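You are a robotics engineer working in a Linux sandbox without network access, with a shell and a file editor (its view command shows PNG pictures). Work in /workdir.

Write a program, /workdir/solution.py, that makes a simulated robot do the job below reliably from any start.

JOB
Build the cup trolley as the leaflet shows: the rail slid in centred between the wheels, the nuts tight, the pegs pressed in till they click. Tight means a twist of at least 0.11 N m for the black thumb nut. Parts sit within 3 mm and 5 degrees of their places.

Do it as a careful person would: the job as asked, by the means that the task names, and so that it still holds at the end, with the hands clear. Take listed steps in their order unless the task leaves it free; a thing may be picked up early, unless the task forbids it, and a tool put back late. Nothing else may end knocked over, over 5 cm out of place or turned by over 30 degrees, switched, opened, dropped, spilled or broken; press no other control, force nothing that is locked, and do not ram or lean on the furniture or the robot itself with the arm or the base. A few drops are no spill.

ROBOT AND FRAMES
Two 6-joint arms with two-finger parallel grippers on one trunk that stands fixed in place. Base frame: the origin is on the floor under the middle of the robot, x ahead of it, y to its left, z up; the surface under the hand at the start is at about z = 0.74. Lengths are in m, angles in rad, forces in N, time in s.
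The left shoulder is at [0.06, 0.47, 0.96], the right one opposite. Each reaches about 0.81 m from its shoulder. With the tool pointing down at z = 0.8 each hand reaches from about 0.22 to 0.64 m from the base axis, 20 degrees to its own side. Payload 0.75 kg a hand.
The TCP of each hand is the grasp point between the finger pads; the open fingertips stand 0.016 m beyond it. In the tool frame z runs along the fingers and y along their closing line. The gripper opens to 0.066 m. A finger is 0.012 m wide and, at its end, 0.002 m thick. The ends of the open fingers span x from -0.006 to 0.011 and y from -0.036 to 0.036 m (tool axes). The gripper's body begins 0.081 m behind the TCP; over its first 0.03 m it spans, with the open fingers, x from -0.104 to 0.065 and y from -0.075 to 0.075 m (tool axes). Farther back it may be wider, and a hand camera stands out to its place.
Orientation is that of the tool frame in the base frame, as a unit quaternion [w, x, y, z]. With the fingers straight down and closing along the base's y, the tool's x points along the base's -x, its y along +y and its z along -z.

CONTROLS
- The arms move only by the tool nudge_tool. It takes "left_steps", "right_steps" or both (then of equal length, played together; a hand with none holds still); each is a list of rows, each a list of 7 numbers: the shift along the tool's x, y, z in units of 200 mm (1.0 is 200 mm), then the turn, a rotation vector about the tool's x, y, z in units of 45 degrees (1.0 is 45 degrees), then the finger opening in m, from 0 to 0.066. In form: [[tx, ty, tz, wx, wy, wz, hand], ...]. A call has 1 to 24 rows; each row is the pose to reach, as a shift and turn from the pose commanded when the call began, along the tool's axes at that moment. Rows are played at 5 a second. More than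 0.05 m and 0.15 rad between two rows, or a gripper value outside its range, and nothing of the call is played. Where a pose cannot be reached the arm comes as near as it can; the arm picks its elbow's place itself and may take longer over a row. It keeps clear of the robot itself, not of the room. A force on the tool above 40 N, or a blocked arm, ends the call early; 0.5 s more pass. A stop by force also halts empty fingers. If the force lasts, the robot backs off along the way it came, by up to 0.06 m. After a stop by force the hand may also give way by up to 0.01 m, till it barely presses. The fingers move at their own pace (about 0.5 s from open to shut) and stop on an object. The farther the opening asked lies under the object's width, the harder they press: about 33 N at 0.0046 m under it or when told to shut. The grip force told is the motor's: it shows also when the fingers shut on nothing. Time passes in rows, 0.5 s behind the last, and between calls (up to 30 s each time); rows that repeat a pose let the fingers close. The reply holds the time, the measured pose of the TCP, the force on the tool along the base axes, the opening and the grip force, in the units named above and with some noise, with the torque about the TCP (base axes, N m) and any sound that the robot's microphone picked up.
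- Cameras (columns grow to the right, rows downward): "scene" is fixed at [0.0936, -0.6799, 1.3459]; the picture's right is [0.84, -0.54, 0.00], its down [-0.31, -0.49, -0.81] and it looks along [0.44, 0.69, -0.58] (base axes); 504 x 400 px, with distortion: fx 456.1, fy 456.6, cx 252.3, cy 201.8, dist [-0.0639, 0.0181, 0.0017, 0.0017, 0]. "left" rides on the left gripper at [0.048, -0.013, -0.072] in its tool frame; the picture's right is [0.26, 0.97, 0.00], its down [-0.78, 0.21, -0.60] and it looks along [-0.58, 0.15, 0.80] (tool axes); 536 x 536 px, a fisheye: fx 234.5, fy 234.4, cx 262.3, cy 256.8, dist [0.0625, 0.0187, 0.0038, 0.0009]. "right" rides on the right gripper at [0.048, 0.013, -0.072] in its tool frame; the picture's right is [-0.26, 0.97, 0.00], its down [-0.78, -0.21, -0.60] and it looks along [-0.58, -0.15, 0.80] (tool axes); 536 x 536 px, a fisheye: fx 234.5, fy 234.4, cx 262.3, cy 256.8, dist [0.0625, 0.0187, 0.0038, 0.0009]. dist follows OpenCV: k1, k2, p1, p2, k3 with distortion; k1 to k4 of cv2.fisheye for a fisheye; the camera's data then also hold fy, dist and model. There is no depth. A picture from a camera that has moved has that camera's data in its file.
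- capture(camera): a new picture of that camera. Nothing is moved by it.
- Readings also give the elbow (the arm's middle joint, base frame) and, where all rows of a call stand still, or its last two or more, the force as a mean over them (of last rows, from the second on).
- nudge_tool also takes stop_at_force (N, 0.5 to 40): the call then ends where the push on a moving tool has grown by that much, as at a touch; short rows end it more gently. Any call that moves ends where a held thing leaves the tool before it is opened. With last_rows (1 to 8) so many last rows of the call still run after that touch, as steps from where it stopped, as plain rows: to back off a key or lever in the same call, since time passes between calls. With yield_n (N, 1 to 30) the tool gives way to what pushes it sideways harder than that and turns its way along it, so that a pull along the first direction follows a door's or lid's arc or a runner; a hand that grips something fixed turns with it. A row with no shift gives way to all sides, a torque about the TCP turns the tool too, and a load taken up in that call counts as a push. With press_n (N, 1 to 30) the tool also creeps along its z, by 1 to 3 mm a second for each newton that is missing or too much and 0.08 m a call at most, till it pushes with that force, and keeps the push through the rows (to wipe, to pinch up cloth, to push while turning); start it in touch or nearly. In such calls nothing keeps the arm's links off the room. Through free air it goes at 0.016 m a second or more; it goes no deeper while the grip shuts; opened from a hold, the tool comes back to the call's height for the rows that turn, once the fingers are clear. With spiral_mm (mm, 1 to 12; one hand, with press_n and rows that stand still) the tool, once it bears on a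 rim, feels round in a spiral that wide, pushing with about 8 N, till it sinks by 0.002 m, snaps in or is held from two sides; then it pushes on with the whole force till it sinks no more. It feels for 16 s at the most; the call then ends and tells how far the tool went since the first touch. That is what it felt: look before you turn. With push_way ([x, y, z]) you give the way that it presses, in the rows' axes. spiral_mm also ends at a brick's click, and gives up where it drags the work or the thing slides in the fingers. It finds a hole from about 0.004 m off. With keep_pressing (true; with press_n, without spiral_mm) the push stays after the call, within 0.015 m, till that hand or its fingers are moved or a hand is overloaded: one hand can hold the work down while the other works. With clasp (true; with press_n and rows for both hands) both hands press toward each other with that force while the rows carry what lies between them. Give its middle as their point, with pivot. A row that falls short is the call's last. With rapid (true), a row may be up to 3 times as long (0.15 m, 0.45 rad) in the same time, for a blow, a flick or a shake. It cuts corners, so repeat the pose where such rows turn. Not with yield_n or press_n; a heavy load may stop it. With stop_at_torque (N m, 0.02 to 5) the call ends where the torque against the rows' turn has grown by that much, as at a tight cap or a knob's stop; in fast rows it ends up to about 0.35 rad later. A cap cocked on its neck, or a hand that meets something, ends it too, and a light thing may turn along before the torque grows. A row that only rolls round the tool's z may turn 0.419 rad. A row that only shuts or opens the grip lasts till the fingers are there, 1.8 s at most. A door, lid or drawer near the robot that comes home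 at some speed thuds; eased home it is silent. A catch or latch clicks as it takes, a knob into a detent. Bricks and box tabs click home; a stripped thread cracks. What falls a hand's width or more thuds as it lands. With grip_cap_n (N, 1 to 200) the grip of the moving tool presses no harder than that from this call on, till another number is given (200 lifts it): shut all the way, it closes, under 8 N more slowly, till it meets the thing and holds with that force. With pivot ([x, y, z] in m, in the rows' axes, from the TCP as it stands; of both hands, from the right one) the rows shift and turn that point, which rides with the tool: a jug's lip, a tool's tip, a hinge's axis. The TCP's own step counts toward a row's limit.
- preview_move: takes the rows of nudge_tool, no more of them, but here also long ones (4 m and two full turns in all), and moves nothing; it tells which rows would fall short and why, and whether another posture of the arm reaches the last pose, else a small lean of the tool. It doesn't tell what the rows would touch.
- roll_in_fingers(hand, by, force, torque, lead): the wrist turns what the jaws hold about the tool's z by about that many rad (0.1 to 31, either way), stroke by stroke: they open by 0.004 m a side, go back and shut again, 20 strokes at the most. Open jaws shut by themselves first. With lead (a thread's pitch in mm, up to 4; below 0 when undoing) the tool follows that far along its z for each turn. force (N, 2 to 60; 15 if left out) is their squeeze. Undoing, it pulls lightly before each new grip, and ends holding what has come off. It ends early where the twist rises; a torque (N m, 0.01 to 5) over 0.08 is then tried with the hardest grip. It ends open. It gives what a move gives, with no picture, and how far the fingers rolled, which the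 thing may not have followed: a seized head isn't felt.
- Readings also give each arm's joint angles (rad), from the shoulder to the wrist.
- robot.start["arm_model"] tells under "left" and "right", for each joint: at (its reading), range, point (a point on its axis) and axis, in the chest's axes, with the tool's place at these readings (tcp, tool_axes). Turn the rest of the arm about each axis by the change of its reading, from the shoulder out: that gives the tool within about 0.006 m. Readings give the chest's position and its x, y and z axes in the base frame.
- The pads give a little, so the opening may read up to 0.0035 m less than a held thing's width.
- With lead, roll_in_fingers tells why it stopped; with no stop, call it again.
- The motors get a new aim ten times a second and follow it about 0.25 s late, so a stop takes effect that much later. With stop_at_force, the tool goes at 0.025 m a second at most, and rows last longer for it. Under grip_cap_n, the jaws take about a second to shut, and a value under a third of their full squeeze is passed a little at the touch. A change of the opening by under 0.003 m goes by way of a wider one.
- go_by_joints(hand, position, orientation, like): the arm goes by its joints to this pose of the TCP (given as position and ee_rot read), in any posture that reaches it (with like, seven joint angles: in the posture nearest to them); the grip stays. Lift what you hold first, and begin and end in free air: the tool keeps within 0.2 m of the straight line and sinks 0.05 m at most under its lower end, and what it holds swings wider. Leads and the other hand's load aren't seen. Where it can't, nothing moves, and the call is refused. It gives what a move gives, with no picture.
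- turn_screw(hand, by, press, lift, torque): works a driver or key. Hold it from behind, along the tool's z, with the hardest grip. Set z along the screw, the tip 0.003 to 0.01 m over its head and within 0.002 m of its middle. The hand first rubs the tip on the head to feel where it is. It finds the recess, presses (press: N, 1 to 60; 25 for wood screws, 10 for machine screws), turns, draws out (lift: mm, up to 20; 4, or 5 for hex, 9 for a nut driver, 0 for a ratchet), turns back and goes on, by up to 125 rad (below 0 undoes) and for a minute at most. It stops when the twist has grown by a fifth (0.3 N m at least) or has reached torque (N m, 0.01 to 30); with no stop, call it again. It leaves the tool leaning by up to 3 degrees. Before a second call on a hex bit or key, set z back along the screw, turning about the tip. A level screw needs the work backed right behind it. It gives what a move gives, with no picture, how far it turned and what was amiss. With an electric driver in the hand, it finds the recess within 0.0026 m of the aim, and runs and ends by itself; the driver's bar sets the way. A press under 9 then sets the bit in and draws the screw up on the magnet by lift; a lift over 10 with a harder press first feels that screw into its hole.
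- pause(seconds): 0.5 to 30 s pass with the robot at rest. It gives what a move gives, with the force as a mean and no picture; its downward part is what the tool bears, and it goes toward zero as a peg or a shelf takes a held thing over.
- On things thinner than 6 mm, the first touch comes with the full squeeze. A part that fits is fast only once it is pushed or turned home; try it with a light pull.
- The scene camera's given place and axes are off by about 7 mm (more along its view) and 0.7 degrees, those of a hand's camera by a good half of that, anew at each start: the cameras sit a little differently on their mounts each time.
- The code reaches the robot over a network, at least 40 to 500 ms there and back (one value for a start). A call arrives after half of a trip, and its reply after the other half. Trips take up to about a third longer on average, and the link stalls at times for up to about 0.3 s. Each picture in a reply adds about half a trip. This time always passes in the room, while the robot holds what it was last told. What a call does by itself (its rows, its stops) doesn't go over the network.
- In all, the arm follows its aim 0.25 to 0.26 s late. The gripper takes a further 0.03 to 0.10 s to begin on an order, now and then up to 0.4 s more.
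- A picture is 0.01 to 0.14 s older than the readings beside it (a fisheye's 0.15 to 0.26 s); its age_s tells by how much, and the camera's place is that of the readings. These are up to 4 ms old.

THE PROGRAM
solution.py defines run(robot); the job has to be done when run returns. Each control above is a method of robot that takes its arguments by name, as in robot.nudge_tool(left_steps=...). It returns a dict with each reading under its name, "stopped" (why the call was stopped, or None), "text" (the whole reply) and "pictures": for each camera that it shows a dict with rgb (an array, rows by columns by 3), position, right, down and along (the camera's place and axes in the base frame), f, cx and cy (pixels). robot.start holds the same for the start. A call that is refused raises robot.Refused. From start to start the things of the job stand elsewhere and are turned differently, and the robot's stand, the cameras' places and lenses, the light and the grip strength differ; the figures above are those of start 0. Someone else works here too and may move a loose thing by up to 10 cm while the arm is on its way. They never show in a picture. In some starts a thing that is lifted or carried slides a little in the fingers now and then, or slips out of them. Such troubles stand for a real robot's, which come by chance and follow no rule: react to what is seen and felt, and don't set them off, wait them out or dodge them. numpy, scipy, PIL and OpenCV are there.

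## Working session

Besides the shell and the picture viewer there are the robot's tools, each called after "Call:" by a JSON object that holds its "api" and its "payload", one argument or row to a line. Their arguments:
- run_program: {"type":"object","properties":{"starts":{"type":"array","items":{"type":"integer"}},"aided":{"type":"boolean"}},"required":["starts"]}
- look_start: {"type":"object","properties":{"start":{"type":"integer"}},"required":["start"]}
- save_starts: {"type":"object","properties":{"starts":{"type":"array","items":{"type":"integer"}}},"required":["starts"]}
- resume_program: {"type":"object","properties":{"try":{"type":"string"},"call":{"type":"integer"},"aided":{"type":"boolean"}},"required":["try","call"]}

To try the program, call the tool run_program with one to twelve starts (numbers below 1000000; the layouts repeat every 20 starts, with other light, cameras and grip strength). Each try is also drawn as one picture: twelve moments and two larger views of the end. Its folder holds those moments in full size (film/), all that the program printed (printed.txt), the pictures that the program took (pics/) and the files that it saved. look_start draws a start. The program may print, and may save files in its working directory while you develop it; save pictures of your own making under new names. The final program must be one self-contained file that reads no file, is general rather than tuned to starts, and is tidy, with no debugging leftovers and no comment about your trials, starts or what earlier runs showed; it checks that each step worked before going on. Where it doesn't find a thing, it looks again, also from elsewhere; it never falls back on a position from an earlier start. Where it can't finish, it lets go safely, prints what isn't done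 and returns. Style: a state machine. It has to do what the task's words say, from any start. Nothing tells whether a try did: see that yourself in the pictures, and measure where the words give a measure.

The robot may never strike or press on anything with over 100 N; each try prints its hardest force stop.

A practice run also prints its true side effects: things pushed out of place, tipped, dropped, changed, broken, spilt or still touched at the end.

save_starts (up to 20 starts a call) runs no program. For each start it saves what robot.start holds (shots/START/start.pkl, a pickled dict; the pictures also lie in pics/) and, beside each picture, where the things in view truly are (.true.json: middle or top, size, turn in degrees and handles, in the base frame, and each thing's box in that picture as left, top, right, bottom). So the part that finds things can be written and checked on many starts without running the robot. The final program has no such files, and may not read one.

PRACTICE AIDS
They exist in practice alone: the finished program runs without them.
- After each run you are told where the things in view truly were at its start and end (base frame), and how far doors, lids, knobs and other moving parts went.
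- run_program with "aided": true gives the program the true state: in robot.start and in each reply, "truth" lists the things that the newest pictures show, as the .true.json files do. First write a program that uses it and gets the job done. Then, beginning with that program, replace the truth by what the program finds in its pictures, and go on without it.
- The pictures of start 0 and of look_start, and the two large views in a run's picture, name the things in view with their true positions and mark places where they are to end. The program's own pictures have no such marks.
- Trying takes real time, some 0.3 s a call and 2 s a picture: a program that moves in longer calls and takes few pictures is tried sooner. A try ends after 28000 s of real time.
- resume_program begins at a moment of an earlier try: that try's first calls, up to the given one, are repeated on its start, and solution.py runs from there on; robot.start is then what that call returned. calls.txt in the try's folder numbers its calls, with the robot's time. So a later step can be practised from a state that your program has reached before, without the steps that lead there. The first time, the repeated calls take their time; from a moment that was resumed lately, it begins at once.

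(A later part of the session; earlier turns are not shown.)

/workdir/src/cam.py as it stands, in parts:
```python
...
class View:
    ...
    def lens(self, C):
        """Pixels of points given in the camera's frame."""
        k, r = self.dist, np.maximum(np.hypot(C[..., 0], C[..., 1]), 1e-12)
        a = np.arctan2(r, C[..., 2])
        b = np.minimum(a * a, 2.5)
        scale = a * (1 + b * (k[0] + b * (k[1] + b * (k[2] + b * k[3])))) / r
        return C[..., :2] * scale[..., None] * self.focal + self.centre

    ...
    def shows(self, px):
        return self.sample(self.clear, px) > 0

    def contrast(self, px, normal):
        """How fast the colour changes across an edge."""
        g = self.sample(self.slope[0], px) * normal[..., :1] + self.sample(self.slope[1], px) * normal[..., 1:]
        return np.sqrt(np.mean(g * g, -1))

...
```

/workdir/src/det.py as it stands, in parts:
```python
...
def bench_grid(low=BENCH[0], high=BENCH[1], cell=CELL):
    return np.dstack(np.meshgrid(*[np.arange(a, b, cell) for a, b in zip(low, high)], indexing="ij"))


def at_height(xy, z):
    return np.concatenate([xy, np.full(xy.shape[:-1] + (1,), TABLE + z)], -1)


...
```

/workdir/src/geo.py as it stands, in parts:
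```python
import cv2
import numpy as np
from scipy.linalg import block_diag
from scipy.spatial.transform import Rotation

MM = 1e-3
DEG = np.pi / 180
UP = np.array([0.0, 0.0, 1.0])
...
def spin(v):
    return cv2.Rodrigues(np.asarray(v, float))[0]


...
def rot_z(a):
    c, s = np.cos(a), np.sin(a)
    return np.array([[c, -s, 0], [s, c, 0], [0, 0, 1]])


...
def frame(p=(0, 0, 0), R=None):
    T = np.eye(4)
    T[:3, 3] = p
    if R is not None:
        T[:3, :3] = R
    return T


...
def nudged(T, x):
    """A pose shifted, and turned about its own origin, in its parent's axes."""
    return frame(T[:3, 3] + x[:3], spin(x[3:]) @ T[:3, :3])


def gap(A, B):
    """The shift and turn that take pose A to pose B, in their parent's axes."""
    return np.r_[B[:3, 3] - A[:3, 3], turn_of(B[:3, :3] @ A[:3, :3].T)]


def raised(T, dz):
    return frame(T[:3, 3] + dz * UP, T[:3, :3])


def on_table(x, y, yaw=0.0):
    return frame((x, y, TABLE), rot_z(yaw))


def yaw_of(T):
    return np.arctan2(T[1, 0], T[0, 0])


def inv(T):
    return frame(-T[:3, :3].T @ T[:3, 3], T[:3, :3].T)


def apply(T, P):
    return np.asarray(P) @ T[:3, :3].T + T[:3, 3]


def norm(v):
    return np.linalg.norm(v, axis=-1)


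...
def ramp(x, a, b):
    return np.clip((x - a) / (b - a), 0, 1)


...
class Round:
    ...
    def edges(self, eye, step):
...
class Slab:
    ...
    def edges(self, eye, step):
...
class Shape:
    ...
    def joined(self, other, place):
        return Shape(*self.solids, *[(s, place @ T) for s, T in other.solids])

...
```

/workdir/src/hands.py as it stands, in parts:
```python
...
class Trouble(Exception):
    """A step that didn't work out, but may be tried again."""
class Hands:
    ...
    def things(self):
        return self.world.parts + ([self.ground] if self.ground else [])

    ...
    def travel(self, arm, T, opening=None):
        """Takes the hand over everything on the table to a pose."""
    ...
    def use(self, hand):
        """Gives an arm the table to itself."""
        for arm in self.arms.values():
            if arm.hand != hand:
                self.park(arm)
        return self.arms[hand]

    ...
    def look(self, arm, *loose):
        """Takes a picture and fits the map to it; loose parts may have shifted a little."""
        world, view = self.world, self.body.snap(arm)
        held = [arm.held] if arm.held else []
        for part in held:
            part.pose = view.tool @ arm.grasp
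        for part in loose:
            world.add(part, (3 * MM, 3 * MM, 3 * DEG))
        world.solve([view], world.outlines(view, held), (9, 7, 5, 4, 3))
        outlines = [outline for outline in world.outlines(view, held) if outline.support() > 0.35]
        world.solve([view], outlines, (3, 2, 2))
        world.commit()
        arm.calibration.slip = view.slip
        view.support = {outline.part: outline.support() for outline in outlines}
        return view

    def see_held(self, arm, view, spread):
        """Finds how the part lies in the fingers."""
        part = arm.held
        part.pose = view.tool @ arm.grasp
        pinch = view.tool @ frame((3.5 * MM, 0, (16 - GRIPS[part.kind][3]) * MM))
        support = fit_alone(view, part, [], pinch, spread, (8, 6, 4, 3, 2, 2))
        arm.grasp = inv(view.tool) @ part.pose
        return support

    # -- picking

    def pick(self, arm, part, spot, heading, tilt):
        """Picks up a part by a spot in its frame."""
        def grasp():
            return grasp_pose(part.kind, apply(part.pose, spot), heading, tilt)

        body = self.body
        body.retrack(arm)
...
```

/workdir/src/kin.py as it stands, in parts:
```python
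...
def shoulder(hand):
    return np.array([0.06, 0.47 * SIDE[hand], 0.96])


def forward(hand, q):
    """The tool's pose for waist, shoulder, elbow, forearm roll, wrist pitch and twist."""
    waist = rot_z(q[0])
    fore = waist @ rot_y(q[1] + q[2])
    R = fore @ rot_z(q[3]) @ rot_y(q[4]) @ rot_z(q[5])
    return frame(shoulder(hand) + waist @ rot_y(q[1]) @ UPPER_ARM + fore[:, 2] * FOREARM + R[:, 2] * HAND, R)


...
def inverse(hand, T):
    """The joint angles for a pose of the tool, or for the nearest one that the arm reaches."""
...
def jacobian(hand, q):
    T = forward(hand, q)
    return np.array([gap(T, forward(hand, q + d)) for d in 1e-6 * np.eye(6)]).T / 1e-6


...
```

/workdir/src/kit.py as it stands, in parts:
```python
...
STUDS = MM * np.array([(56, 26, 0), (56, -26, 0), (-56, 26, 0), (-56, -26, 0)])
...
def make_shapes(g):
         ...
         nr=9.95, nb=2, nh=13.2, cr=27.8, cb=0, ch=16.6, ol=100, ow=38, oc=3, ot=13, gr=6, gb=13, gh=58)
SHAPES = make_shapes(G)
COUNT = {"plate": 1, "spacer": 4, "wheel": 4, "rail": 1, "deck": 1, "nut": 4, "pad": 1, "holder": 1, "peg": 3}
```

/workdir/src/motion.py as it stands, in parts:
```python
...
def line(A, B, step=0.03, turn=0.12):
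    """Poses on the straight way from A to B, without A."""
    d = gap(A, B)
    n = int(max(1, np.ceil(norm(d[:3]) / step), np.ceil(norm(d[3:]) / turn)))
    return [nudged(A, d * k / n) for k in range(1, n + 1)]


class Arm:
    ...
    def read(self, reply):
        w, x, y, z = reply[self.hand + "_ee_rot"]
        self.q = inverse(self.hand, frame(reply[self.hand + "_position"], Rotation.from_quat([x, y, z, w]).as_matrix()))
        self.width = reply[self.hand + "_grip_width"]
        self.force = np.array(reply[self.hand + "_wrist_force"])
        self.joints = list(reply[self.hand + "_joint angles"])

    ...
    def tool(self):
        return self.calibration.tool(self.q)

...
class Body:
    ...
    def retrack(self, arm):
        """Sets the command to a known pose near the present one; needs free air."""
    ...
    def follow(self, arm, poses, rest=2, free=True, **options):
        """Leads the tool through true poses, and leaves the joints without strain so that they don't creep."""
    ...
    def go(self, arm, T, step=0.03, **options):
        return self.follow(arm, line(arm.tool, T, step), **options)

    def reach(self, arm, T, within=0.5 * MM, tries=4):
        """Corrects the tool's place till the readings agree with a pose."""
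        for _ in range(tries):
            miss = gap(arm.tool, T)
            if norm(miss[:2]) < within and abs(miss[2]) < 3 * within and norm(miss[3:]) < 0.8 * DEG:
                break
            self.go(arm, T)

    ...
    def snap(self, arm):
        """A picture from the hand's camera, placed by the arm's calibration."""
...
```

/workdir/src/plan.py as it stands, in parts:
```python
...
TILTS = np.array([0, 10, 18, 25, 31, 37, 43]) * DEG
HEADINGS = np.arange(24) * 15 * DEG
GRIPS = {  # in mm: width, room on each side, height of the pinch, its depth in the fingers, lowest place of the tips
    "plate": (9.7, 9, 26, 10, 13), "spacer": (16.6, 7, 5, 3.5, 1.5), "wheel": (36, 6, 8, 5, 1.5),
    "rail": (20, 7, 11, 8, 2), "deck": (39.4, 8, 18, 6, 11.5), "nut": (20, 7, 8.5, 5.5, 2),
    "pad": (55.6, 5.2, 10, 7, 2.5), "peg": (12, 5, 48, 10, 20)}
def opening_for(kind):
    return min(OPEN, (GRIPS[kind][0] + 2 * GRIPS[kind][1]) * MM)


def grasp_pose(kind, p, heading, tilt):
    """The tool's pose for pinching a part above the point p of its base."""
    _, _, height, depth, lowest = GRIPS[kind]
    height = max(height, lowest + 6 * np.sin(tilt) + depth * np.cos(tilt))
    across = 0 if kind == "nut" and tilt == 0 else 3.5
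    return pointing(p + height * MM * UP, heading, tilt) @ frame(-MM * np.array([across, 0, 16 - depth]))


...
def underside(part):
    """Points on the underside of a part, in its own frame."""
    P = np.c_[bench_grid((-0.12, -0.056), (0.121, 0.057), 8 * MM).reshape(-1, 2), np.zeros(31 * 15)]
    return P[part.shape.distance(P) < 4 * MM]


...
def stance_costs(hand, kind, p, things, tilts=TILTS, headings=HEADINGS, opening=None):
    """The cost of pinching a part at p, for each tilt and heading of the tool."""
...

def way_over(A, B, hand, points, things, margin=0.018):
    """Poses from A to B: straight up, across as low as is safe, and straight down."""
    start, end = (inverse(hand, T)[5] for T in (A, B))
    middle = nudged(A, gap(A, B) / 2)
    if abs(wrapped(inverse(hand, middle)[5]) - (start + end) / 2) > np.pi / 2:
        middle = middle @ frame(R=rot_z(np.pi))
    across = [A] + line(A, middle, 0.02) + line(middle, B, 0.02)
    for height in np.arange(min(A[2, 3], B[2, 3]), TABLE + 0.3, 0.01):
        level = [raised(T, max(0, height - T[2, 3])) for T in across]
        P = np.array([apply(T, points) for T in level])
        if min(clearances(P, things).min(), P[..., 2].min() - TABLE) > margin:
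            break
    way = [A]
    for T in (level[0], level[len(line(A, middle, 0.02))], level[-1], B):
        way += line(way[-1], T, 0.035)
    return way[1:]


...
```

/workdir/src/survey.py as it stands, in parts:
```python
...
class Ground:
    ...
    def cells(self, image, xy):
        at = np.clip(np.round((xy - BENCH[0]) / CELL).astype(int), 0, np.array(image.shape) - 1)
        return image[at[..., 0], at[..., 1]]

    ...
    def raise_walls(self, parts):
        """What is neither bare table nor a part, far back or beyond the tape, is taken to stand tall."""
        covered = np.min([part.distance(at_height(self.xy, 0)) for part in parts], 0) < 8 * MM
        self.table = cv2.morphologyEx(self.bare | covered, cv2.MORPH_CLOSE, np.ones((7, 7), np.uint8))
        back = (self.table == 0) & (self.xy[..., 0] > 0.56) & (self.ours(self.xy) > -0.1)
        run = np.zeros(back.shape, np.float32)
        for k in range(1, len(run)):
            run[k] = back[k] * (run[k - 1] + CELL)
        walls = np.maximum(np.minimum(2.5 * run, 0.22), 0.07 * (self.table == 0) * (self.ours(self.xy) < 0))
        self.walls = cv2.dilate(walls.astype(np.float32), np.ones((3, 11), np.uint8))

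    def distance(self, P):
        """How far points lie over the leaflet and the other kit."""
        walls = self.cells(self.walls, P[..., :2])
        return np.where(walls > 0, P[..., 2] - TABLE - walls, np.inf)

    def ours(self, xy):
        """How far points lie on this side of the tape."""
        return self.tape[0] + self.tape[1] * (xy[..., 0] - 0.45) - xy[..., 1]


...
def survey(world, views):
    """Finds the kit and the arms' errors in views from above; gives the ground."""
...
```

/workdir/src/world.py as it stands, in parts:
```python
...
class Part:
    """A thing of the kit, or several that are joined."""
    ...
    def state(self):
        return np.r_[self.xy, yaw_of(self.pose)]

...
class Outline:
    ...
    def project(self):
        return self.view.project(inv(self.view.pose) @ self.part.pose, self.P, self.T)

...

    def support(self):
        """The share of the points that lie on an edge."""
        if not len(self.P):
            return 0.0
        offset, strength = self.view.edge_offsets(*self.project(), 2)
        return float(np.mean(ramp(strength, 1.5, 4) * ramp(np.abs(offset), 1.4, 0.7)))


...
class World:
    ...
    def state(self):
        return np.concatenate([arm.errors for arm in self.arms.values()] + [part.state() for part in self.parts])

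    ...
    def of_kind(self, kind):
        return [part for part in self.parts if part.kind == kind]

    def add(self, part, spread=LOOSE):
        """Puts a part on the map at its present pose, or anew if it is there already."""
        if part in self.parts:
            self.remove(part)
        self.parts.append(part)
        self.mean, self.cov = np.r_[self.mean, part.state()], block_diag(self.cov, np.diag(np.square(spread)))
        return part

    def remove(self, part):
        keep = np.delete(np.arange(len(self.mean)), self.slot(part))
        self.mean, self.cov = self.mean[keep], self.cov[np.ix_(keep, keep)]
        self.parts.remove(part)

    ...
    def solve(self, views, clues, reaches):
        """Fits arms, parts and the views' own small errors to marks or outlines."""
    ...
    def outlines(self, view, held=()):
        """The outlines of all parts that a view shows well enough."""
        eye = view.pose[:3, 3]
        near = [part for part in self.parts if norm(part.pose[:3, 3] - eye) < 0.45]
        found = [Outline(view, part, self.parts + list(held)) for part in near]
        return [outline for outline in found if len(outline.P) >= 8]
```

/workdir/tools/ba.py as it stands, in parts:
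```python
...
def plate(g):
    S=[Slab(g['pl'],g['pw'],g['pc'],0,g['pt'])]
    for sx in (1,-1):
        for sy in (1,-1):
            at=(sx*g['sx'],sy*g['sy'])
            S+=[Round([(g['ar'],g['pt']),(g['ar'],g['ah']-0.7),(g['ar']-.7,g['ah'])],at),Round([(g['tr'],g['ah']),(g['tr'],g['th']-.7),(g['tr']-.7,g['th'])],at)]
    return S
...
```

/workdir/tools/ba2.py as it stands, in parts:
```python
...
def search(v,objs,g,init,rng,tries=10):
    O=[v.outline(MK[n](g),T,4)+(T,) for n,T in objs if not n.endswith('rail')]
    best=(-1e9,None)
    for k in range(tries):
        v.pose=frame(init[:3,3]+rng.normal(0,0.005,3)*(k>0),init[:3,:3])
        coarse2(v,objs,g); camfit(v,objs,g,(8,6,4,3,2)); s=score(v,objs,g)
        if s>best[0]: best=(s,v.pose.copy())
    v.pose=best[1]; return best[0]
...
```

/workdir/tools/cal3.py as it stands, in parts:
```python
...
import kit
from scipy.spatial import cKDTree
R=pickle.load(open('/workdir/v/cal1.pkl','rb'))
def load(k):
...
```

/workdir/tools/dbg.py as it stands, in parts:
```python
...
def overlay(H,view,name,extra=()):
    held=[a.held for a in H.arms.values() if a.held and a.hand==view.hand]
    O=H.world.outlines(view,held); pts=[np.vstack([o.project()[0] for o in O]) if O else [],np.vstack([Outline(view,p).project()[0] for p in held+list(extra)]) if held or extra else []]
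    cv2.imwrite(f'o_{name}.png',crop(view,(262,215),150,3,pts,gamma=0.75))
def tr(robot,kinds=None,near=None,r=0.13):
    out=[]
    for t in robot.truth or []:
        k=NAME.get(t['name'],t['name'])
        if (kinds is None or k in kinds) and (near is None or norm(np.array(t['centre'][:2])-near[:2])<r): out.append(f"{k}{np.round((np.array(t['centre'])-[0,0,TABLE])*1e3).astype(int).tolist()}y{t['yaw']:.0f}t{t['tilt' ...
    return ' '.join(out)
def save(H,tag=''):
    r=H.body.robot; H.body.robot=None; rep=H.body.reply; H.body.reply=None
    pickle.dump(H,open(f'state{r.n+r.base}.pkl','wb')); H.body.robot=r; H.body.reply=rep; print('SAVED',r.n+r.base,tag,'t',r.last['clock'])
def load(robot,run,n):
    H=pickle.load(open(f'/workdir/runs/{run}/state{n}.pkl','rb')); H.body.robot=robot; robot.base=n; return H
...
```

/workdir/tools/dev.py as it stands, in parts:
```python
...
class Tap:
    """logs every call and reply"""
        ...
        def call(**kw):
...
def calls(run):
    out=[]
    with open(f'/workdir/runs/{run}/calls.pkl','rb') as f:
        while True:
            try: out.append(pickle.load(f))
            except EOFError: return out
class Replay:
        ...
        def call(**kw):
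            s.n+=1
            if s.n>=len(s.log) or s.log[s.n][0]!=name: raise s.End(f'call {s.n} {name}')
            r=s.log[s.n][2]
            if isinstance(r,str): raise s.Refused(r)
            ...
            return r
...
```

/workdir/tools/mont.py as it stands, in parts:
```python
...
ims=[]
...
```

```bash
cd /workdir; python3 tools/mont.py v/a.png 3 0.62 runs/010_start11/o_{lift,put,slift,sover,s30,sput}.png; python3 - <<'EOF'
import sys; sys.path.insert(0,'/workdir/tools')
from dev import *
for i,(n,kw,r) in enumerate(calls('010_start11')):
    if 22<=i<=36 and 'clock' in r: print(i,n,r['clock'],r['left_position'],r['left_wrist_force'],r['left_moment'],r['left_grip_width'],r['left_grasp_force'])
    if i==45: print([t for t in r['truth'] if 'peg' in t['name']])
EOF
```

```text
22 nudge_tool 55.9 [0.3695, 0.0399, 0.8114] [3.9, -5.1, 0.0] [0.1, 0.07, -0.02] 0.028 0.1
24 nudge_tool 58.6 [0.3678, 0.0435, 0.771] [-5.6, 6.4, -1.7] [-0.04, -0.05, 0.02] 0.028 0.0
25 nudge_tool 60.1 [0.3724, 0.0395, 0.7749] [6.3, -8.2, -0.2] [0.16, 0.11, -0.01] 0.028 0.2
26 nudge_tool 61.5 [0.3718, 0.0401, 0.7739] [6.6, -9.1, -1.3] [0.16, 0.08, -0.01] 0.028 0.1
27 nudge_tool 63.0 [0.3711, 0.0406, 0.7738] [-0.5, 0.6, 0.5] [-0.17, -0.08, -0.05] 0.0098 19.9
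29 nudge_tool 65.4 [0.3686, 0.0442, 0.7947] [-1.7, 1.8, -5.2] [-0.06, -0.05, 0.0] 0.0098 19.9
31 nudge_tool 69.2 [0.3167, -0.0043, 0.7941] [-0.9, 1.2, -2.1] [0.22, 0.02, 0.02] 0.0098 20.1
33 nudge_tool 71.7 [0.3147, -0.0104, 0.7768] [1.2, -5.8, -3.2] [-0.12, -0.01, 0.01] 0.0097 20.2
34 nudge_tool 72.8 [0.315, -0.0102, 0.7768] [2.0, -4.7, -2.2] [-0.11, 0.01, 0.04] 0.0276 0.0
35 nudge_tool 75.1 [0.3146, -0.0098, 0.8272] [-3.1, 4.8, -3.0] [-0.16, -0.1, 0.01] 0.0276 0.1
[]
```

View /workdir/v/a.png

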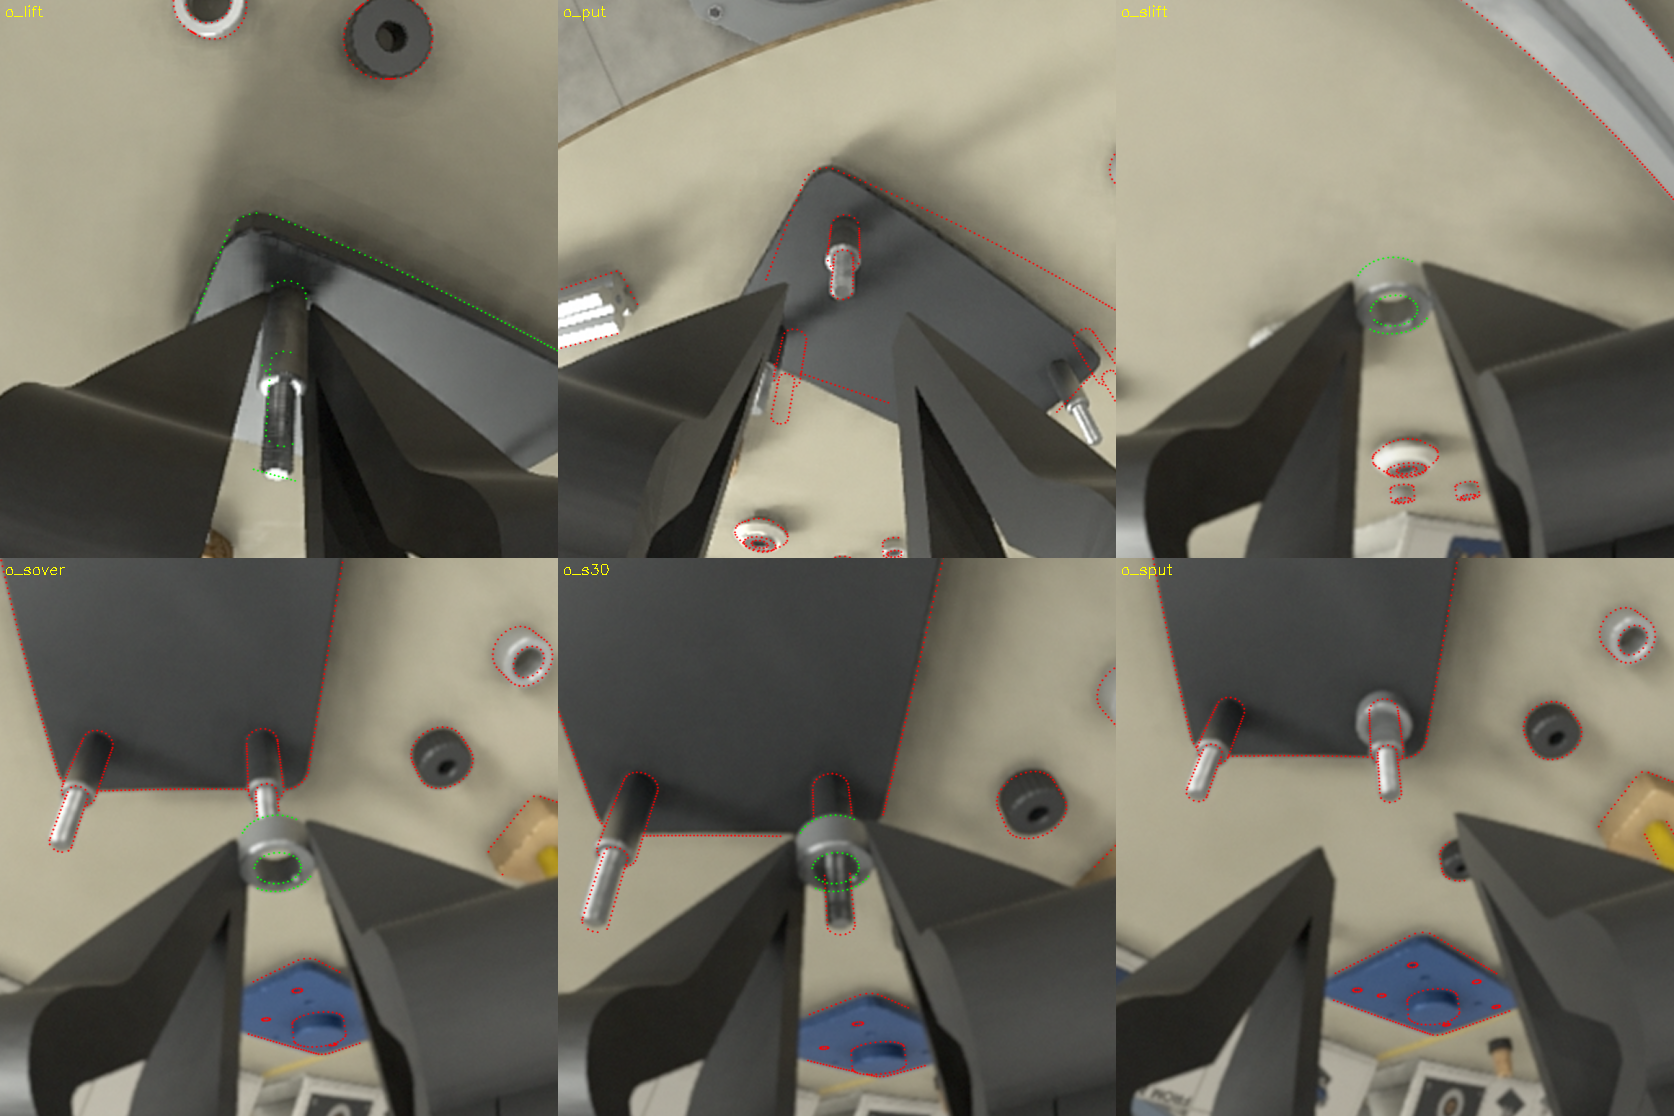

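```bash
cd /workdir; python3 - <<'EOF'
s=open('src/world.py').read()
s=s.replace('''    def support(self):''','''    def search(self, shift, turn):
        """The part's pose, within a shift and a turn on the table, that puts most points on edges."""
        view, pose, best = self.view, self.part.pose, (-1, None)
        side = np.linspace(-shift, shift, 21)
        shifts = np.stack(np.meshgrid(side, side, [0]), -1).reshape(-1, 1, 3)
        every = slice(None, None, 1 + len(self.P) // 120)
        for a in np.linspace(-turn, turn, 1 + 2 * int(turn / DEG)):
            seen = inv(view.pose) @ pose @ frame(R=rot_z(a))
            normal = view.project(seen, self.P[every], self.T[every])[1]
            px = view.lens(apply(seen, self.P[every]) + shifts @ view.pose[:3, :3])
            score = np.mean(np.sqrt(np.minimum(view.contrast(px, normal), 10)) * view.shows(px), 1)
            if score.max() > best[0]:
                best = (score.max(), nudged(pose, np.r_[shifts[score.argmax(), 0], 0, 0, a]))
        return best[1]

    def support(self):''')
open('src/world.py','w').write(s)
s=open('src/hands.py').read()
s=s.replace('''        for part in loose:
            world.add(part, (3 * MM, 3 * MM, 3 * DEG))
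        world.solve([view], world.outlines(view, held), (9, 7, 5, 4, 3))
''','''        for part in loose:
            world.add(part, (3 * MM, 3 * MM, 3 * DEG))
        world.solve([view], world.outlines(view, held), (9, 7, 5, 4, 3))
        for outline in world.outlines(view, held):
            if outline.part in loose and outline.support() < 0.6:
                outline.part.pose = outline.search(12 * MM, 14 * DEG * (outline.part.radius > 0.1))
                world.add(outline.part, (3 * MM, 3 * MM, 3 * DEG))
                world.solve([view], world.outlines(view, held), (5, 4, 3))
''')
open('src/hands.py','w').write(s)
EOF
cat > solution.py <<'EOF'
import sys; sys.path.insert(0,'/workdir/tools')
from dbg import *
import plan
def run(robot):
    robot=Tap(robot); H=load(robot,'010_start11',21); W=H.world; B=H.body; plate=W.of_kind('plate')[0]
    a=H.use('left'); spot=STUDS[2]
    for delta,tilt,grip in ((0,0,(9.7,9,24,10,13)),(12,0,(9.7,9,24,10,13)),(0,30,(9.7,9,24,10,13)),(0,0,(5.7,9,47,10,37)),(12,0,(5.7,9,47,10,37)),(12,30,(5.7,9,47,10,37))):
        GRIPS['plate']=grip; d=-plate.pose[:3,:3]@spot; heading=np.arctan2(d[1],d[0])-np.pi/2+delta*DEG
        H.pick(a,plate,spot,heading,tilt*DEG); B.go(a,raised(a.tool,0.025),0.008); B.call('pause',seconds=2); v=B.snap(a); p=apply(plate.pose,spot)
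        print(delta,tilt,grip,'width',a.width*1e3,'f',robot.last['left_grasp_force'],a.force,'z',a.tool[2,3],tr(robot,['plate']))
        B.go(a,raised(plate.pose@inv(a.grasp),-0.001),0.006); B.grip(a,opening_for('plate'),2); a.held=None; W.add(plate); B.go(a,raised(a.tool,0.06),0.015); v=H.look(a,plate); print('   ',v.support.get(plate),plate.state()*[1e3,1e3,1/DEG],tr(robot,['plate']))
EOF
```

```text
(no output)
```

Call:
{"api": "resume_program", "payload": {
  "try": "010_start11",
  "call": 21,
  "aided": true
}}

```text
start 11: the program ran to its end; ended at 168 s after 82 calls; force stops 0; side effects: none; picture: runs/011_start11/film.png
truly, at the start (base frame, m): black axle plate middle [0.429, 0.026, 0.768], turned -173.0 degrees; aluminium spacer middle [0.317, 0.101, 0.744], turned -87.0 degrees; white rail wheel middle [0.5, -0.123, 0.748], turned -78.0 degrees; aluminium spacer middle [0.372, -0.208, 0.744], turned -110.0 degrees; white rail wheel middle [0.436, -0.209, 0.748], turned -79.0 degrees; aluminium spacer middle [0.547, -0.041, 0.744], turned -177.0 degrees; white rail wheel middle [0.506, -0.299, 0.748], turned -128.0 degrees; aluminium spacer middle [0.566, -0.086, 0.744], turned 41.0 degrees; white rail wheel middle [0.559, -0.22, 0.748], turned -108.0 degrees; slotted aluminium rail middle [0.306, -0.216, 0.75], turned -94.0 degrees; blue trolley deck middle [0.539, 0.26, 0.752], turned -93.0 degrees; cork cup pad middle [0.402, -0.122, 0.748], turned -86.0 degrees; black thumb nut middle [0.443, 0.334, 0.747], turned -134.0 degrees; black thumb nut middle [0.529, 0.127, 0.747], turned -124.0 degrees; black thumb nut middle [0.359, 0.115, 0.747], turned 55.0 degrees; black thumb nut middle [0.428, 0.148, 0.747],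 turned -31.0 degrees
truly, at the end (base frame, m): black axle plate middle [0.424, 0.038, 0.768], turned -161.0 degrees; aluminium spacer middle [0.317, 0.101, 0.744], turned -87.0 degrees; white rail wheel middle [0.5, -0.123, 0.748], turned -78.0 degrees; aluminium spacer middle [0.372, -0.208, 0.744], turned -110.0 degrees; white rail wheel middle [0.436, -0.209, 0.748], turned -79.0 degrees; aluminium spacer middle [0.547, -0.041, 0.744], turned -177.0 degrees; white rail wheel middle [0.506, -0.299, 0.748], turned -128.0 degrees; aluminium spacer middle [0.566, -0.086, 0.744], turned 41.0 degrees; white rail wheel middle [0.559, -0.22, 0.748], turned -108.0 degrees; slotted aluminium rail middle [0.306, -0.216, 0.75], turned -94.0 degrees; blue trolley deck middle [0.539, 0.26, 0.752], turned -93.0 degrees; cork cup pad middle [0.402, -0.122, 0.748], turned -86.0 degrees; black thumb nut middle [0.443, 0.334, 0.747], turned -134.0 degrees; black thumb nut middle [0.529, 0.127, 0.747], turned -124.0 degrees; black thumb nut middle [0.359, 0.115, 0.747], turned 55.0 degrees; black thumb nut middle [0.428, 0.148, 0.747], turned -31.0 degrees
0 0 (9.7, 9, 24, 10, 13) width 9.9 f 19.6 [ 4.3 -5.6 -5.6] z 0.8032968373115675 plate[424, 32, 55]y-174t6
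    0.890479623514863 [427.7  26.1   7.2] plate[427, 26, 28]y-173t0
12 0 (9.7, 9, 24, 10, 13) width 10.3 f 20.2 [ 3.3 -4.4 -5.2] z 0.8146227711767902 plate[426, 35, 65]y-168t9
    0.8874385859190732 [428.2  33.7  14.4] plate[428, 33, 28]y-166t0
0 30 (9.7, 9, 24, 10, 13) width 9.6 f 20.2 [ 2.5 -1.6 -4. ] z 0.8205752374246282 plate[426, 36, 74]y-166t2
    0.8969310111324603 [428.6  33.   15.4] plate[428, 33, 28]y-165t0
0 0 (5.7, 9, 47, 10, 37) width 5.8 f 20.2 [ 1.  -0.1 -6.3] z 0.8397018200268934 plate[423, 33, 67]y-168t7
    0.8620824470045323 [426.4  28.9  11.7] plate[426, 29, 28]y-169t0
12 0 (5.7, 9, 47, 10, 37) width 5.8999999999999995 f 19.8 [ 0.9 -1.8 -5.1] z 0.8441697327467278 plate[423, 35, 69]y-165t8
    0.8585037137187395 [426.1  33.2  15.5] plate[426, 33, 28]y-165t0
12 30 (5.7, 9, 47, 10, 37) width 5.6 f 19.9 [ 2.8 -2.1 -5.4] z 0.8429531001319998 plate[421, 40, 70]y-162t4
    0.9016065189786477 [425.3  36.9  19.5] plate[424, 38, 28]y-161t0
```

```bash
cd /workdir; python3 - <<'EOF'
import sys; sys.path.insert(0,'/workdir/tools')
from dev import *
from du import *
from motion import *
np.set_printoptions(precision=1)
# lag with and without load
def rd(r,h):
    w,x,y,z=r[h+'_ee_rot']; return frame(r[h+'_position'],Rotation.from_quat([x,y,z,w]).as_matrix())
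h='left'; H=pickle.load(open('/workdir/runs/010_start11/state21.pkl','rb')) if 0 else None
import hands
H=pickle.load(open('/workdir/runs/010_start11/state21.pkl','rb')); C=forward(h,H.arms[h].aim); L=calls('011_start11'); q0=H.arms[h].q
for n,kw,r in L[1:]:
    if n=='nudge_tool':
        row=np.array(kw[h+'_steps'][-1]); C2=C@frame(row[:3]*0.2,spin(row[3:6]*45*DEG)); q=inverse(h,rd(r,h))
        row=np.array(kw[h+'_steps'][-2]); Ce=C@frame(row[:3]*0.2,spin(row[3:6]*45*DEG)); C=C2
        if abs(q[1]-q0[1])>0.02: print('up  ' if q[1]<q0[1] else 'down','load' if r['left_grasp_force']>5 else '    ',(q-inverse(h,Ce))*1e3,(q-inverse(h,C))*1e3,jacobian(h,q)[2]*1e3)
        q0=q
EOF
```

```text
down      [ 2.1  4.3 15.6 -0.5 -1.3  0.7] [-1.5 24.4  5.8 -3.1  0.4  2.9] [   0.  -528.3 -274.6   -2.9    0.3    0. ]
down      [-4.4  3.5  6.8  0.  -0.4 -2.2] [-1.1 22.6 15.8  2.1 -1.4 -0.4] [   0.  -526.4 -262.2   -1.8    1.2    0. ]
up   load [ 0.7 62.4 17.8 -0.5  0.6  0.3] [ 0.7 43.5 13.5 -0.5  1.6  0.1] [   0.  -523.  -264.    -2.3    5.1    0. ]
up   load [-0.6 66.3 13.   0.6 -2.2 -0.1] [-0.6 44.4  7.4  0.6 -1.2 -0.2] [   0.  -520.5 -265.    -2.4    8.7    0. ]
down load [ 0.6  1.5  3.  -0.6  9.3  0.7] [-2.4 26.5  8.1  2.   8.3  0.9] [   0.  -528.  -264.1   -1.8    0.4    0. ]
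up        [-0.5 52.6 11.   1.9 -1.2 -0.7] [-0.5 27.2  5.7  2.1 -0.2 -1.2] [   0.  -530.1 -282.5   -1.8   -1.6    0. ]
down      [-5.7  8.7 -5.   2.1  1.9 -3. ] [-2.7 33.9 -0.4 -0.2  0.9 -6.2] [   0.  -530.2 -276.3   -2.9   -0.8    0. ]
down      [-3.1  7.4 -4.8 -2.4 10.1 -0.6] [ 0.2 31.   1.8 -0.4  8.9  0.9] [   0.  -527.6 -264.    -2.5    0.5    0. ]
up   load [ 1.3 63.5 18.6 -2.8 -4.5  3.8] [ 1.3 40.4 10.9 -2.9 -1.3  4. ] [   0.  -525.2 -268.5   -3.5    2.     0. ]
up   load [-1.9 62.5 23.2  1.7 -4.6 -3. ] [-1.9 36.7 14.   1.6 -0.4 -2.6] [   0.  -522.3 -271.7   -3.4    4.     0. ]
down load [-0.6  3.1  0.7 -2.   8.9  0. ] [-3.  30.  12.   0.3  4.2 -1. ] [   0.  -527.1 -264.1   -2.8    0.     0. ]
up        [ 0.1 51.1 12.3  1.2 -1.9  2.6] [ 0.1 23.3  2.2  1.   3.6  3. ] [   0.  -530.1 -285.2   -3.    -3.2    0. ]
up        [-0.2  4.1 -4.7  6.2  9.4 -2.5] [ 2.2 28.   3.6  3.8  4.3 -1.5] [   0.  -520.4 -297.7  -66.8  -13.     0. ]
down      [ 2.3  4.9 14.1  5.4  3.8 -1.4] [ 0.8 29.   4.7  2.2 -1.8 -0.3] [   0.  -520.9 -280.7  -61.7   -4.1    0. ]
up   load [ 1.2 58.9 14.4  3.8  5.9 -4.5] [ 1.2 34.9  6.2  7.3  8.6 -7.1] [   0.  -517.5 -289.4  -64.8   -9.5    0. ]
up   load [ 1.3 60.4 20.4 -1.2 -2.2  2.1] [ 1.3 34.9 12.2  0.9 -1.2  1.1] [   0.  -515.5 -296.9  -67.1  -13.3    0. ]
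down load [ 1.5  5.  15.3  3.5  7.7  1.4] [-0.5 31.7  5.7  0.9  5.8  2.6] [   0.  -520.5 -280.4  -61.8   -3.9    0. ]
up        [ 0.8 46.9 10.3  4.2  1.2 -0.6] [ 0.8 20.3  1.2  6.4  4.1 -1.6] [   0.  -524.4 -312.4  -68.7  -21.9    0. ]
down      [ 3.4  4.4 17.   0.5 -4.2  6.2] [ 1.  29.9  9.5  1.6 -1.6  5.2] [   0.  -528.4 -281.2   -3.     0.1    0. ]
down      [-0.1  5.5  0.2  0.2  4.3  3.8] [ 0.5 31.   8.7  1.7  0.6  2.4] [   0.  -528.  -270.6   -2.9   -0.3    0. ]
up   load [ 1.4 63.3 18.8  1.1 -2.9  1.8] [ 1.4 38.  10.9  1.   0.6  2.1] [   0.  -526.  -275.9   -3.5    1.3    0. ]
up   load [ 0.3 65.8 18.9  2.7 -8.6  0.3] [ 0.3 38.6 10.   2.6 -4.9  0.6] [   0.  -525.8 -280.8   -3.6    1.7    0. ]
down load [-0.6  2.8 -0.7 -2.3  9.4 -1. ] [-0.9 31.6  8.6 -0.8  4.1 -1.4] [   0.  -527.7 -270.9   -3.6   -0.4    0. ]
up        [  2.2  47.5  21.6   0.3 -10.5   6. ] [ 2.2 18.2 12.3 -0.1 -4.1  4.6] [   0.  -529.2 -290.8   -4.2   -4.     0. ]
down      [ 1.   7.7 -0.1  1.6  9.8  0.1] [-1.6 34.1 10.2  4.2  2.2 -2.3] [   0.  -526.6 -279.7   -2.4    0.8    0. ]
down      [-0.1  5.2 -0.8 -0.6  7.5  6.1] [ 1.9 30.6  9.3 -2.6 -0.8  7.3] [   0.  -528.5 -271.8   -3.5   -1.     0. ]
up   load [ 1.6 66.7 15.2  0.5 -3.7  2.5] [ 1.6 41.2  5.   0.3  4.3  3. ] [   0.  -527.  -276.9   -4.     1.3    0. ]
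up   load [ 0.5 63.3 21.4  1.2 -9.4  1.5] [ 0.5 35.2 12.4  1.  -2.5  2. ] [   0.  -526.2 -282.1   -4.1    1.7    0. ]
down load [ 1.5  0.5  6.3 -2.2  3.5  4.2] [ 0.5 29.  16.3 -2.4 -4.3  4.1] [   0.  -527.5 -271.6   -4.2   -1.2    0. ]
up        [ 1.3 49.7 11.6  1.9 -7.6  5.1] [ 1.3 20.   3.3  1.4 -0.9  4.1] [   0.  -530.8 -292.9   -4.6   -5.3    0. ]
up        [-3.6 43.3 -2.   6.9  2.  -2.4] [-2.  18.6  4.3  5.9 -4.7 -1.4] [   0.  -523.7 -323.9  -52.9  -43.4    0. ]
down      [-2.   2.8 -1.2  7.1 10.5 -3. ] [ 0.2 25.2  6.4  5.2  4.8 -1.8] [   0.  -520.  -299.5  -49.8  -28.9    0. ]
up   load [ 0.1 58.7 19.6 -0.7 -7.5  0.2] [ 0.1 36.2 11.6  1.9 -0.1 -1.9] [   0.  -517.3 -308.6  -52.7  -33.9    0. ]
up   load [-0.1 57.3 17.9  3.8 -3.9 -7.8] [-0.1 32.1  8.9  6.7  3.5 -9.2] [   0.  -515.7 -317.3  -55.   -38.3    0. ]
down load [-1.5  0.3  3.9  3.5  7.6  0.7] [-0.9 26.6 12.5  1.5  1.2  1.7] [   0.  -519.4 -299.3  -50.   -28.     0. ]
up        [ 0.9 44.7 19.1 -6.  -9.1 11.2] [ 0.9 17.8 11.  -4.6 -2.6 10.2] [   0.  -521.2 -330.8  -57.3  -44.4    0. ]
```

```bash
cd /workdir; python3 - <<'EOF'
s=open('src/plan.py').read()
s=s.replace('"plate": (9.7, 9, 26, 10, 13)','"plate": (9.7, 9, 25, 10, 14)')
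s=s.replace('''def way_over(''','''Move = namedtuple("Move", "cost hand spot tilt heading goal", defaults=[None] * 5)
ROUND = ("spacer", "wheel", "nut", "pad", "peg")


def holds(part):
    """Where a part may be pinched, and with which headings: the plate so that the fingers close toward its middle."""
    yaw = yaw_of(part.pose)
    if part.kind == "plate":
        return [(spot, yaw + np.arctan2(spot[1], spot[0]) + np.array([1, -1]) * np.pi / 2) for spot in STUDS]
    if part.kind == "rail":
        return [(np.zeros(3), yaw + np.array([0, np.pi]))]
    return [(np.zeros(3), HEADINGS)]


def best_move(part, goal, things, tilts=TILTS):
    """The easiest way for one hand to pick a part up and take it to a pose."""
    best, others = Move(np.inf), [thing for thing in things if thing is not part]
    for hand in SIDE:
        for spot, headings in holds(part):
            start = stance_costs(hand, part.kind, apply(part.pose, spot), others, tilts, headings)
            for end in [goal, goal @ frame(R=rot_z(np.pi))][:1 if part.kind in ROUND else 2]:
                if start.min() >= best.cost:
                    break
                turn = yaw_of(end) - yaw_of(part.pose)
                finish = stance_costs(hand, part.kind, apply(end, spot), others, tilts, headings + turn)
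                costs = start + (finish.min(1, keepdims=True) if part.kind in ROUND else finish)
                i, j = np.unravel_index(costs.argmin(), costs.shape)
                if part.kind in ROUND:
                    end = end @ frame(R=rot_z(headings[finish[i].argmin()] - headings[j]))
                if costs[i, j] < best.cost:
                    best = Move(costs[i, j], hand, spot, tilts[i], headings[j], end)
    return best


def free_places(part, things, ground, reserved):
    """Poses on the table where a part would have room, away from reserved points."""
    xy = bench_grid((0.26, -0.36), (0.6, 0.33), 0.02).reshape(-1, 2)
    yaw = yaw_of(part.pose)
    P = at_height(xy, 0)[:, None] + underside(part)[::1 if part.kind in ROUND else 3] @ rot_z(yaw).T
    room = np.min([thing.distance(P).min(1) for thing in things if thing is not part], 0)
    room = np.minimum(room, ground.cells(ground.inside, P[..., :2]).min(1) - 0.01)
    if len(reserved):
        room = np.minimum(room, cKDTree(reserved[:, :2]).query(P[..., :2])[0].min(1) + 0.01)
    return [(on_table(*p, yaw), 4 * ramp(d, 0.04, 0.02)) for p, d in zip(xy, room) if d > 0.02]


def best_stop(part, goal, things, ground, reserved, tilts=TILTS):
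    """A move to a free place from which the part is easy to take on to its goal, and the cost of both moves."""
    hands = [hand for hand in SIDE if np.isfinite(stance_costs(hand, part.kind, goal[:3, 3], [ground], tilts).min())]
    offers = []
    for place, cost in free_places(part, things, ground, reserved):
        far = min((norm(place[:2, 3] - shoulder(hand)[:2]) for hand in hands), default=1)
        offers.append((cost + 8 * ramp(far, 0.52, 0.62) + 6 * norm(place[:2, 3] - part.xy), cost, place))
    best, tried, others = (np.inf, None), [], [thing for thing in things if thing is not part]
    for _, cost, place in sorted(offers, key=lambda offer: offer[0]):
        if len(tried) < (5 if best[1] else 25) and all(norm(place[:2, 3] - xy) > 0.035 for xy in tried):
            tried.append(place[:2, 3])
            first = best_move(part, place, things)
            if first.cost + cost < best[0]:
                cost += first.cost + best_move(Part(part.kind, place), goal, others, tilts).cost
                best = (cost, first) if cost < best[0] else best
    return best


def way_over(''')
open('src/plan.py','w').write(s)
s=open('src/geo.py').read()
s=s.replace('import cv2\n','from collections import namedtuple\n\nimport cv2\n').replace('from scipy.spatial.transform','from scipy.spatial import cKDTree\nfrom scipy.spatial.transform')
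open('src/geo.py','w').write(s)
s=open('src/survey.py').read()
s=s.replace('''        back = (self.table == 0)''','''        self.inside = CELL * cv2.distanceTransform(np.uint8(self.table * (self.ours(self.xy) > 0)), cv2.DIST_L2, 5)
        back = (self.table == 0)''')
open('src/survey.py','w').write(s)
s=open('src/hands.py').read()
s=s[:s.index('    # -- picking')]+'''    # -- picking and putting

    def pick(self, part, move):
        """Picks up a part; gives the arm."""
        def grasp():
            return grasp_pose(part.kind, apply(part.pose, move.spot), move.heading, move.tilt)

        arm, body = self.use(move.hand), self.body
        body.retrack(arm)
        self.travel(arm, raised(grasp(), 0.04), opening_for(part.kind))
        view = self.look(arm, part)
        if view.support.get(part, 0) < 0.45:
            raise Trouble(f"the {part.kind} isn't where it was")
        body.follow(arm, line(arm.tool, raised(grasp(), 0.025)) + line(raised(grasp(), 0.025), grasp(), 0.007))
        body.reach(arm, grasp(), 1.2 * MM, 2)
        body.grip(arm, 0, 2)
        self.look(arm, part)
        self.world.remove(part)
        arm.held, arm.grasp = part, inv(arm.tool) @ part.pose
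        body.go(arm, raised(arm.tool, 0.03), 0.008)
        return arm

    def let_go(self, arm, rise=0.04):
        """Opens the fingers and takes them straight up; gives the part."""
        part, arm.held = arm.held, None
        self.body.grip(arm, opening_for(part.kind), 2)
        self.body.go(arm, raised(arm.tool, rise), 0.012)
        return part

    def shift(self, part, move):
        """Moves a part to another place on the table."""
        arm = self.pick(part, move)
        self.travel(arm, raised(move.goal, 0.03) @ inv(arm.grasp))
        self.body.go(arm, raised(move.goal, -0.5 * MM) @ inv(arm.grasp), 0.006)
        pose = arm.tool @ arm.grasp
        part.pose = on_table(*pose[:2, 3], yaw_of(pose))
        self.world.add(self.let_go(arm))
        return self.look(arm, part)
'''
open('src/hands.py','w').write(s)
s=open('src/kit.py').read()
s=s.replace('''SHAPES = make_shapes(G)''','''SHAPES = make_shapes(G)
SEAT = {"spacer": 12, "wheel": 21, "rail": 19, "deck": 37, "nut": 47, "pad": 61, "peg": 37}''')
open('src/kit.py','w').write(s)
EOF
cat > solution.py <<'EOF'
import sys; sys.path.insert(0,'/workdir/tools')
from dbg import *
def run(robot):
    robot=Tap(robot); H=load(robot,'010_start11',61); W=H.world; B=H.body; plate=W.of_kind('plate')[0]; H.ground.raise_walls(W.parts)
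    plate.shape=plate.shape.joined(SHAPES['spacer'],frame(STUDS[0]+12*MM*UP)); sp=[2*MM,0.5*MM,2*MM,2*DEG,4*DEG,2*DEG]
    for kind,k in [('spacer',1),('spacer',2),('spacer',3),('wheel',0),('wheel',1),('wheel',2),('wheel',3)]:
        seat=frame(STUDS[k]+SEAT[kind]*MM*UP); t=time.time()
        part,move=min([(p,best_move(p,raised(plate.pose@seat,0.004),H.things())) for p in W.of_kind(kind)],key=lambda x:x[1].cost)
        print(kind,k,part.xy*1e3,move.hand,'cost',round(move.cost,1),'tilt',move.tilt/DEG,round(time.time()-t,1))
        a=H.pick(part,move); G0=a.grasp; R=move.goal[:3,:3]
        def over(z): return frame(apply(plate.pose,STUDS[k])+z*MM*UP,R)@inv(a.grasp)
        H.travel(a,over(64)); v=H.look(a,plate); s=H.see_held(a,v,sp); print('  w',round(a.width*1e3,1),'held',round(s,2),gap(G0,a.grasp)*1e3,'plate',round(v.support.get(plate,0),2)); overlay(H,v,f'{kind}{k}a')
        B.reach(a,over(61)); z=SEAT[kind]+3
        B.go(a,over(z),0.004); print('  miss',gap(over(z),a.tool)*1e3)
        H.let_go(a); plate.shape=plate.shape.joined(SHAPES[kind],seat); v=H.look(a,plate); overlay(H,v,f'{kind}{k}b'); print('  ',tr(robot,['plate']),tr(robot,['spacer','wheel'],apply(plate.pose,STUDS[k]),0.02))
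    save(H,'wheels')
EOF
```

```text
(no output)
```

Call:
{"api": "resume_program", "payload": {
  "try": "010_start11",
  "call": 61,
  "aided": true
}}

```text
start 11: the program ran to its end; ended at 321 s after 116 calls; force stops 0; side effects: none; picture: runs/012_start11/film.png
truly, at the start (base frame, m): black axle plate middle [0.429, 0.026, 0.768], turned -173.0 degrees; aluminium spacer middle [0.317, 0.101, 0.744], turned -87.0 degrees; white rail wheel middle [0.5, -0.123, 0.748], turned -78.0 degrees; aluminium spacer middle [0.372, -0.208, 0.744], turned -110.0 degrees; white rail wheel middle [0.436, -0.209, 0.748], turned -79.0 degrees; aluminium spacer middle [0.547, -0.041, 0.744], turned -177.0 degrees; white rail wheel middle [0.506, -0.299, 0.748], turned -128.0 degrees; aluminium spacer middle [0.566, -0.086, 0.744], turned 41.0 degrees; white rail wheel middle [0.559, -0.22, 0.748], turned -108.0 degrees; slotted aluminium rail middle [0.306, -0.216, 0.75], turned -94.0 degrees; blue trolley deck middle [0.539, 0.26, 0.752], turned -93.0 degrees; cork cup pad middle [0.402, -0.122, 0.748], turned -86.0 degrees; black thumb nut middle [0.443, 0.334, 0.747], turned -134.0 degrees; black thumb nut middle [0.529, 0.127, 0.747], turned -124.0 degrees; black thumb nut middle [0.359, 0.115, 0.747], turned 55.0 degrees; black thumb nut middle [0.428, 0.148, 0.747], turned -31.0 degrees
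truly, at the end (base frame, m): black axle plate middle [0.372, 0.008, 0.768], turned -140.0 degrees; aluminium spacer middle [0.431, 0.025, 0.756], turned -108.0 degrees; white rail wheel middle [0.431, 0.024, 0.769], turned -12.0 degrees; aluminium spacer middle [0.398, 0.064, 0.756], turned -104.0 degrees; white rail wheel middle [0.398, 0.064, 0.769], turned -52.0 degrees; aluminium spacer middle [0.346, -0.048, 0.756], turned -172.0 degrees; white rail wheel middle [0.312, -0.008, 0.769], turned -78.0 degrees; aluminium spacer middle [0.312, -0.008, 0.756], turned 83.0 degrees; white rail wheel middle [0.347, -0.046, 0.785], turned -35.0 degrees; slotted aluminium rail middle [0.306, -0.216, 0.75], turned -94.0 degrees; blue trolley deck middle [0.539, 0.26, 0.752], turned -93.0 degrees; cork cup pad middle [0.402, -0.122, 0.748], turned -86.0 degrees; black thumb nut middle [0.443, 0.334, 0.747], turned -134.0 degrees; black thumb nut middle [0.529, 0.127, 0.747], turned -124.0 degrees; black thumb nut middle [0.359, 0.115, 0.747], turned 55.0 degrees; black thumb nut middle [0.428, 0.148, 0.747], turned -31.0 degrees
spacer 1 [317.2 102.1] left cost 1.3 tilt 10.0 0.4
  w 16.1 held 0.75 [  0.8  -0.1  -1.5 -12.5 -10.9   4. ] plate 0.88
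  miss [ 0.  -0.5 -0.2 -0.   1.1 -4.6]
   plate[372, 9, 28]y-140t0 spacer[432, 25, 16]y-109t0
spacer 2 [565.4 -83.8] right cost 3.1 tilt 18.0 0.3
  w 16.0 held 0.8 [ 0.3 -0.3  1.4 -3.4 -1.3  1.6] plate 0.83
  miss [ 0.8  3.8  5.5 13.5 -5.9  5.2]
   plate[372, 9, 28]y-140t0 spacer[313, -8, 16]y81t0
spacer 3 [546.5 -40.1] right cost 4.3 tilt 18.0 0.2
  w 15.7 held 0.79 [  0.    0.   -0.3  -1.8 -18.8   0.5] plate 0.73
  miss [ 2.   4.2  6.3 15.6 -6.6  4.6]
   plate[372, 9, 28]y-140t0 spacer[346, -47, 16]y-173t0
wheel 0 [ 436.5 -207.7] right cost 3.0 tilt 18.0 0.4
  w 35.1 held 0.63 [  0.2   0.3  -0.8   9.4 -31.2  -0.9] plate 0.76
  miss [ 0.1 -0.9 -0.4 -3.2  1.8 -0.5]
   plate[372, 8, 28]y-140t0 spacer[398, 64, 16]y-104t0 wheel[398, 64, 29]y-52t0
wheel 1 [ 500.2 -122.2] right cost 2.4 tilt 18.0 0.4
  w 35.4 held 0.7 [  2.2   0.6  -3.7  21.8 -29.5 -11.5] plate 0.69
  miss [  2.5   5.5  21.6  27.4 -19.4  -2.7]
   plate[372, 8, 28]y-140t0 spacer[431, 24, 16]y-108t0 wheel[431, 24, 29]y-12t0
wheel 2 [ 507.6 -298. ] right cost 0.0 tilt 0.0 0.3
  w 34.7 held 0.48 [  1.4   0.5  -0.5  12.1 -19.    3.7] plate 0.76
  miss [-1.4  1.8 10.   6.5 -0.6  1.8]
   plate[372, 8, 28]y-140t0 wheel[312, -8, 29]y-78t0 spacer[312, -8, 16]y83t0
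wheel 3 [ 559.8 -218.5] right cost 0.3 tilt 0.0 0.2
  w 35.2 held 0.79 [  0.7   0.   -1.1  14.2 -24.7  -0. ] plate 0.84
  miss [-0.1  2.7 11.4 12.9 -4.5 -0.9]
   plate[372, 8, 28]y-140t0 spacer[346, -48, 16]y-172t0 wheel[347, -46, 45]y-35t1
SAVED 177 wheels t 320.3
```

```bash
cd /workdir; python3 tools/mont.py v/a.png 4 0.6 crop=100,100,800,800 runs/012_start11/o_{spacer2a,spacer3a,wheel0a,wheel1a,wheel2a,wheel3a,wheel2b,wheel3b}.png
```

```text
(no output)
```

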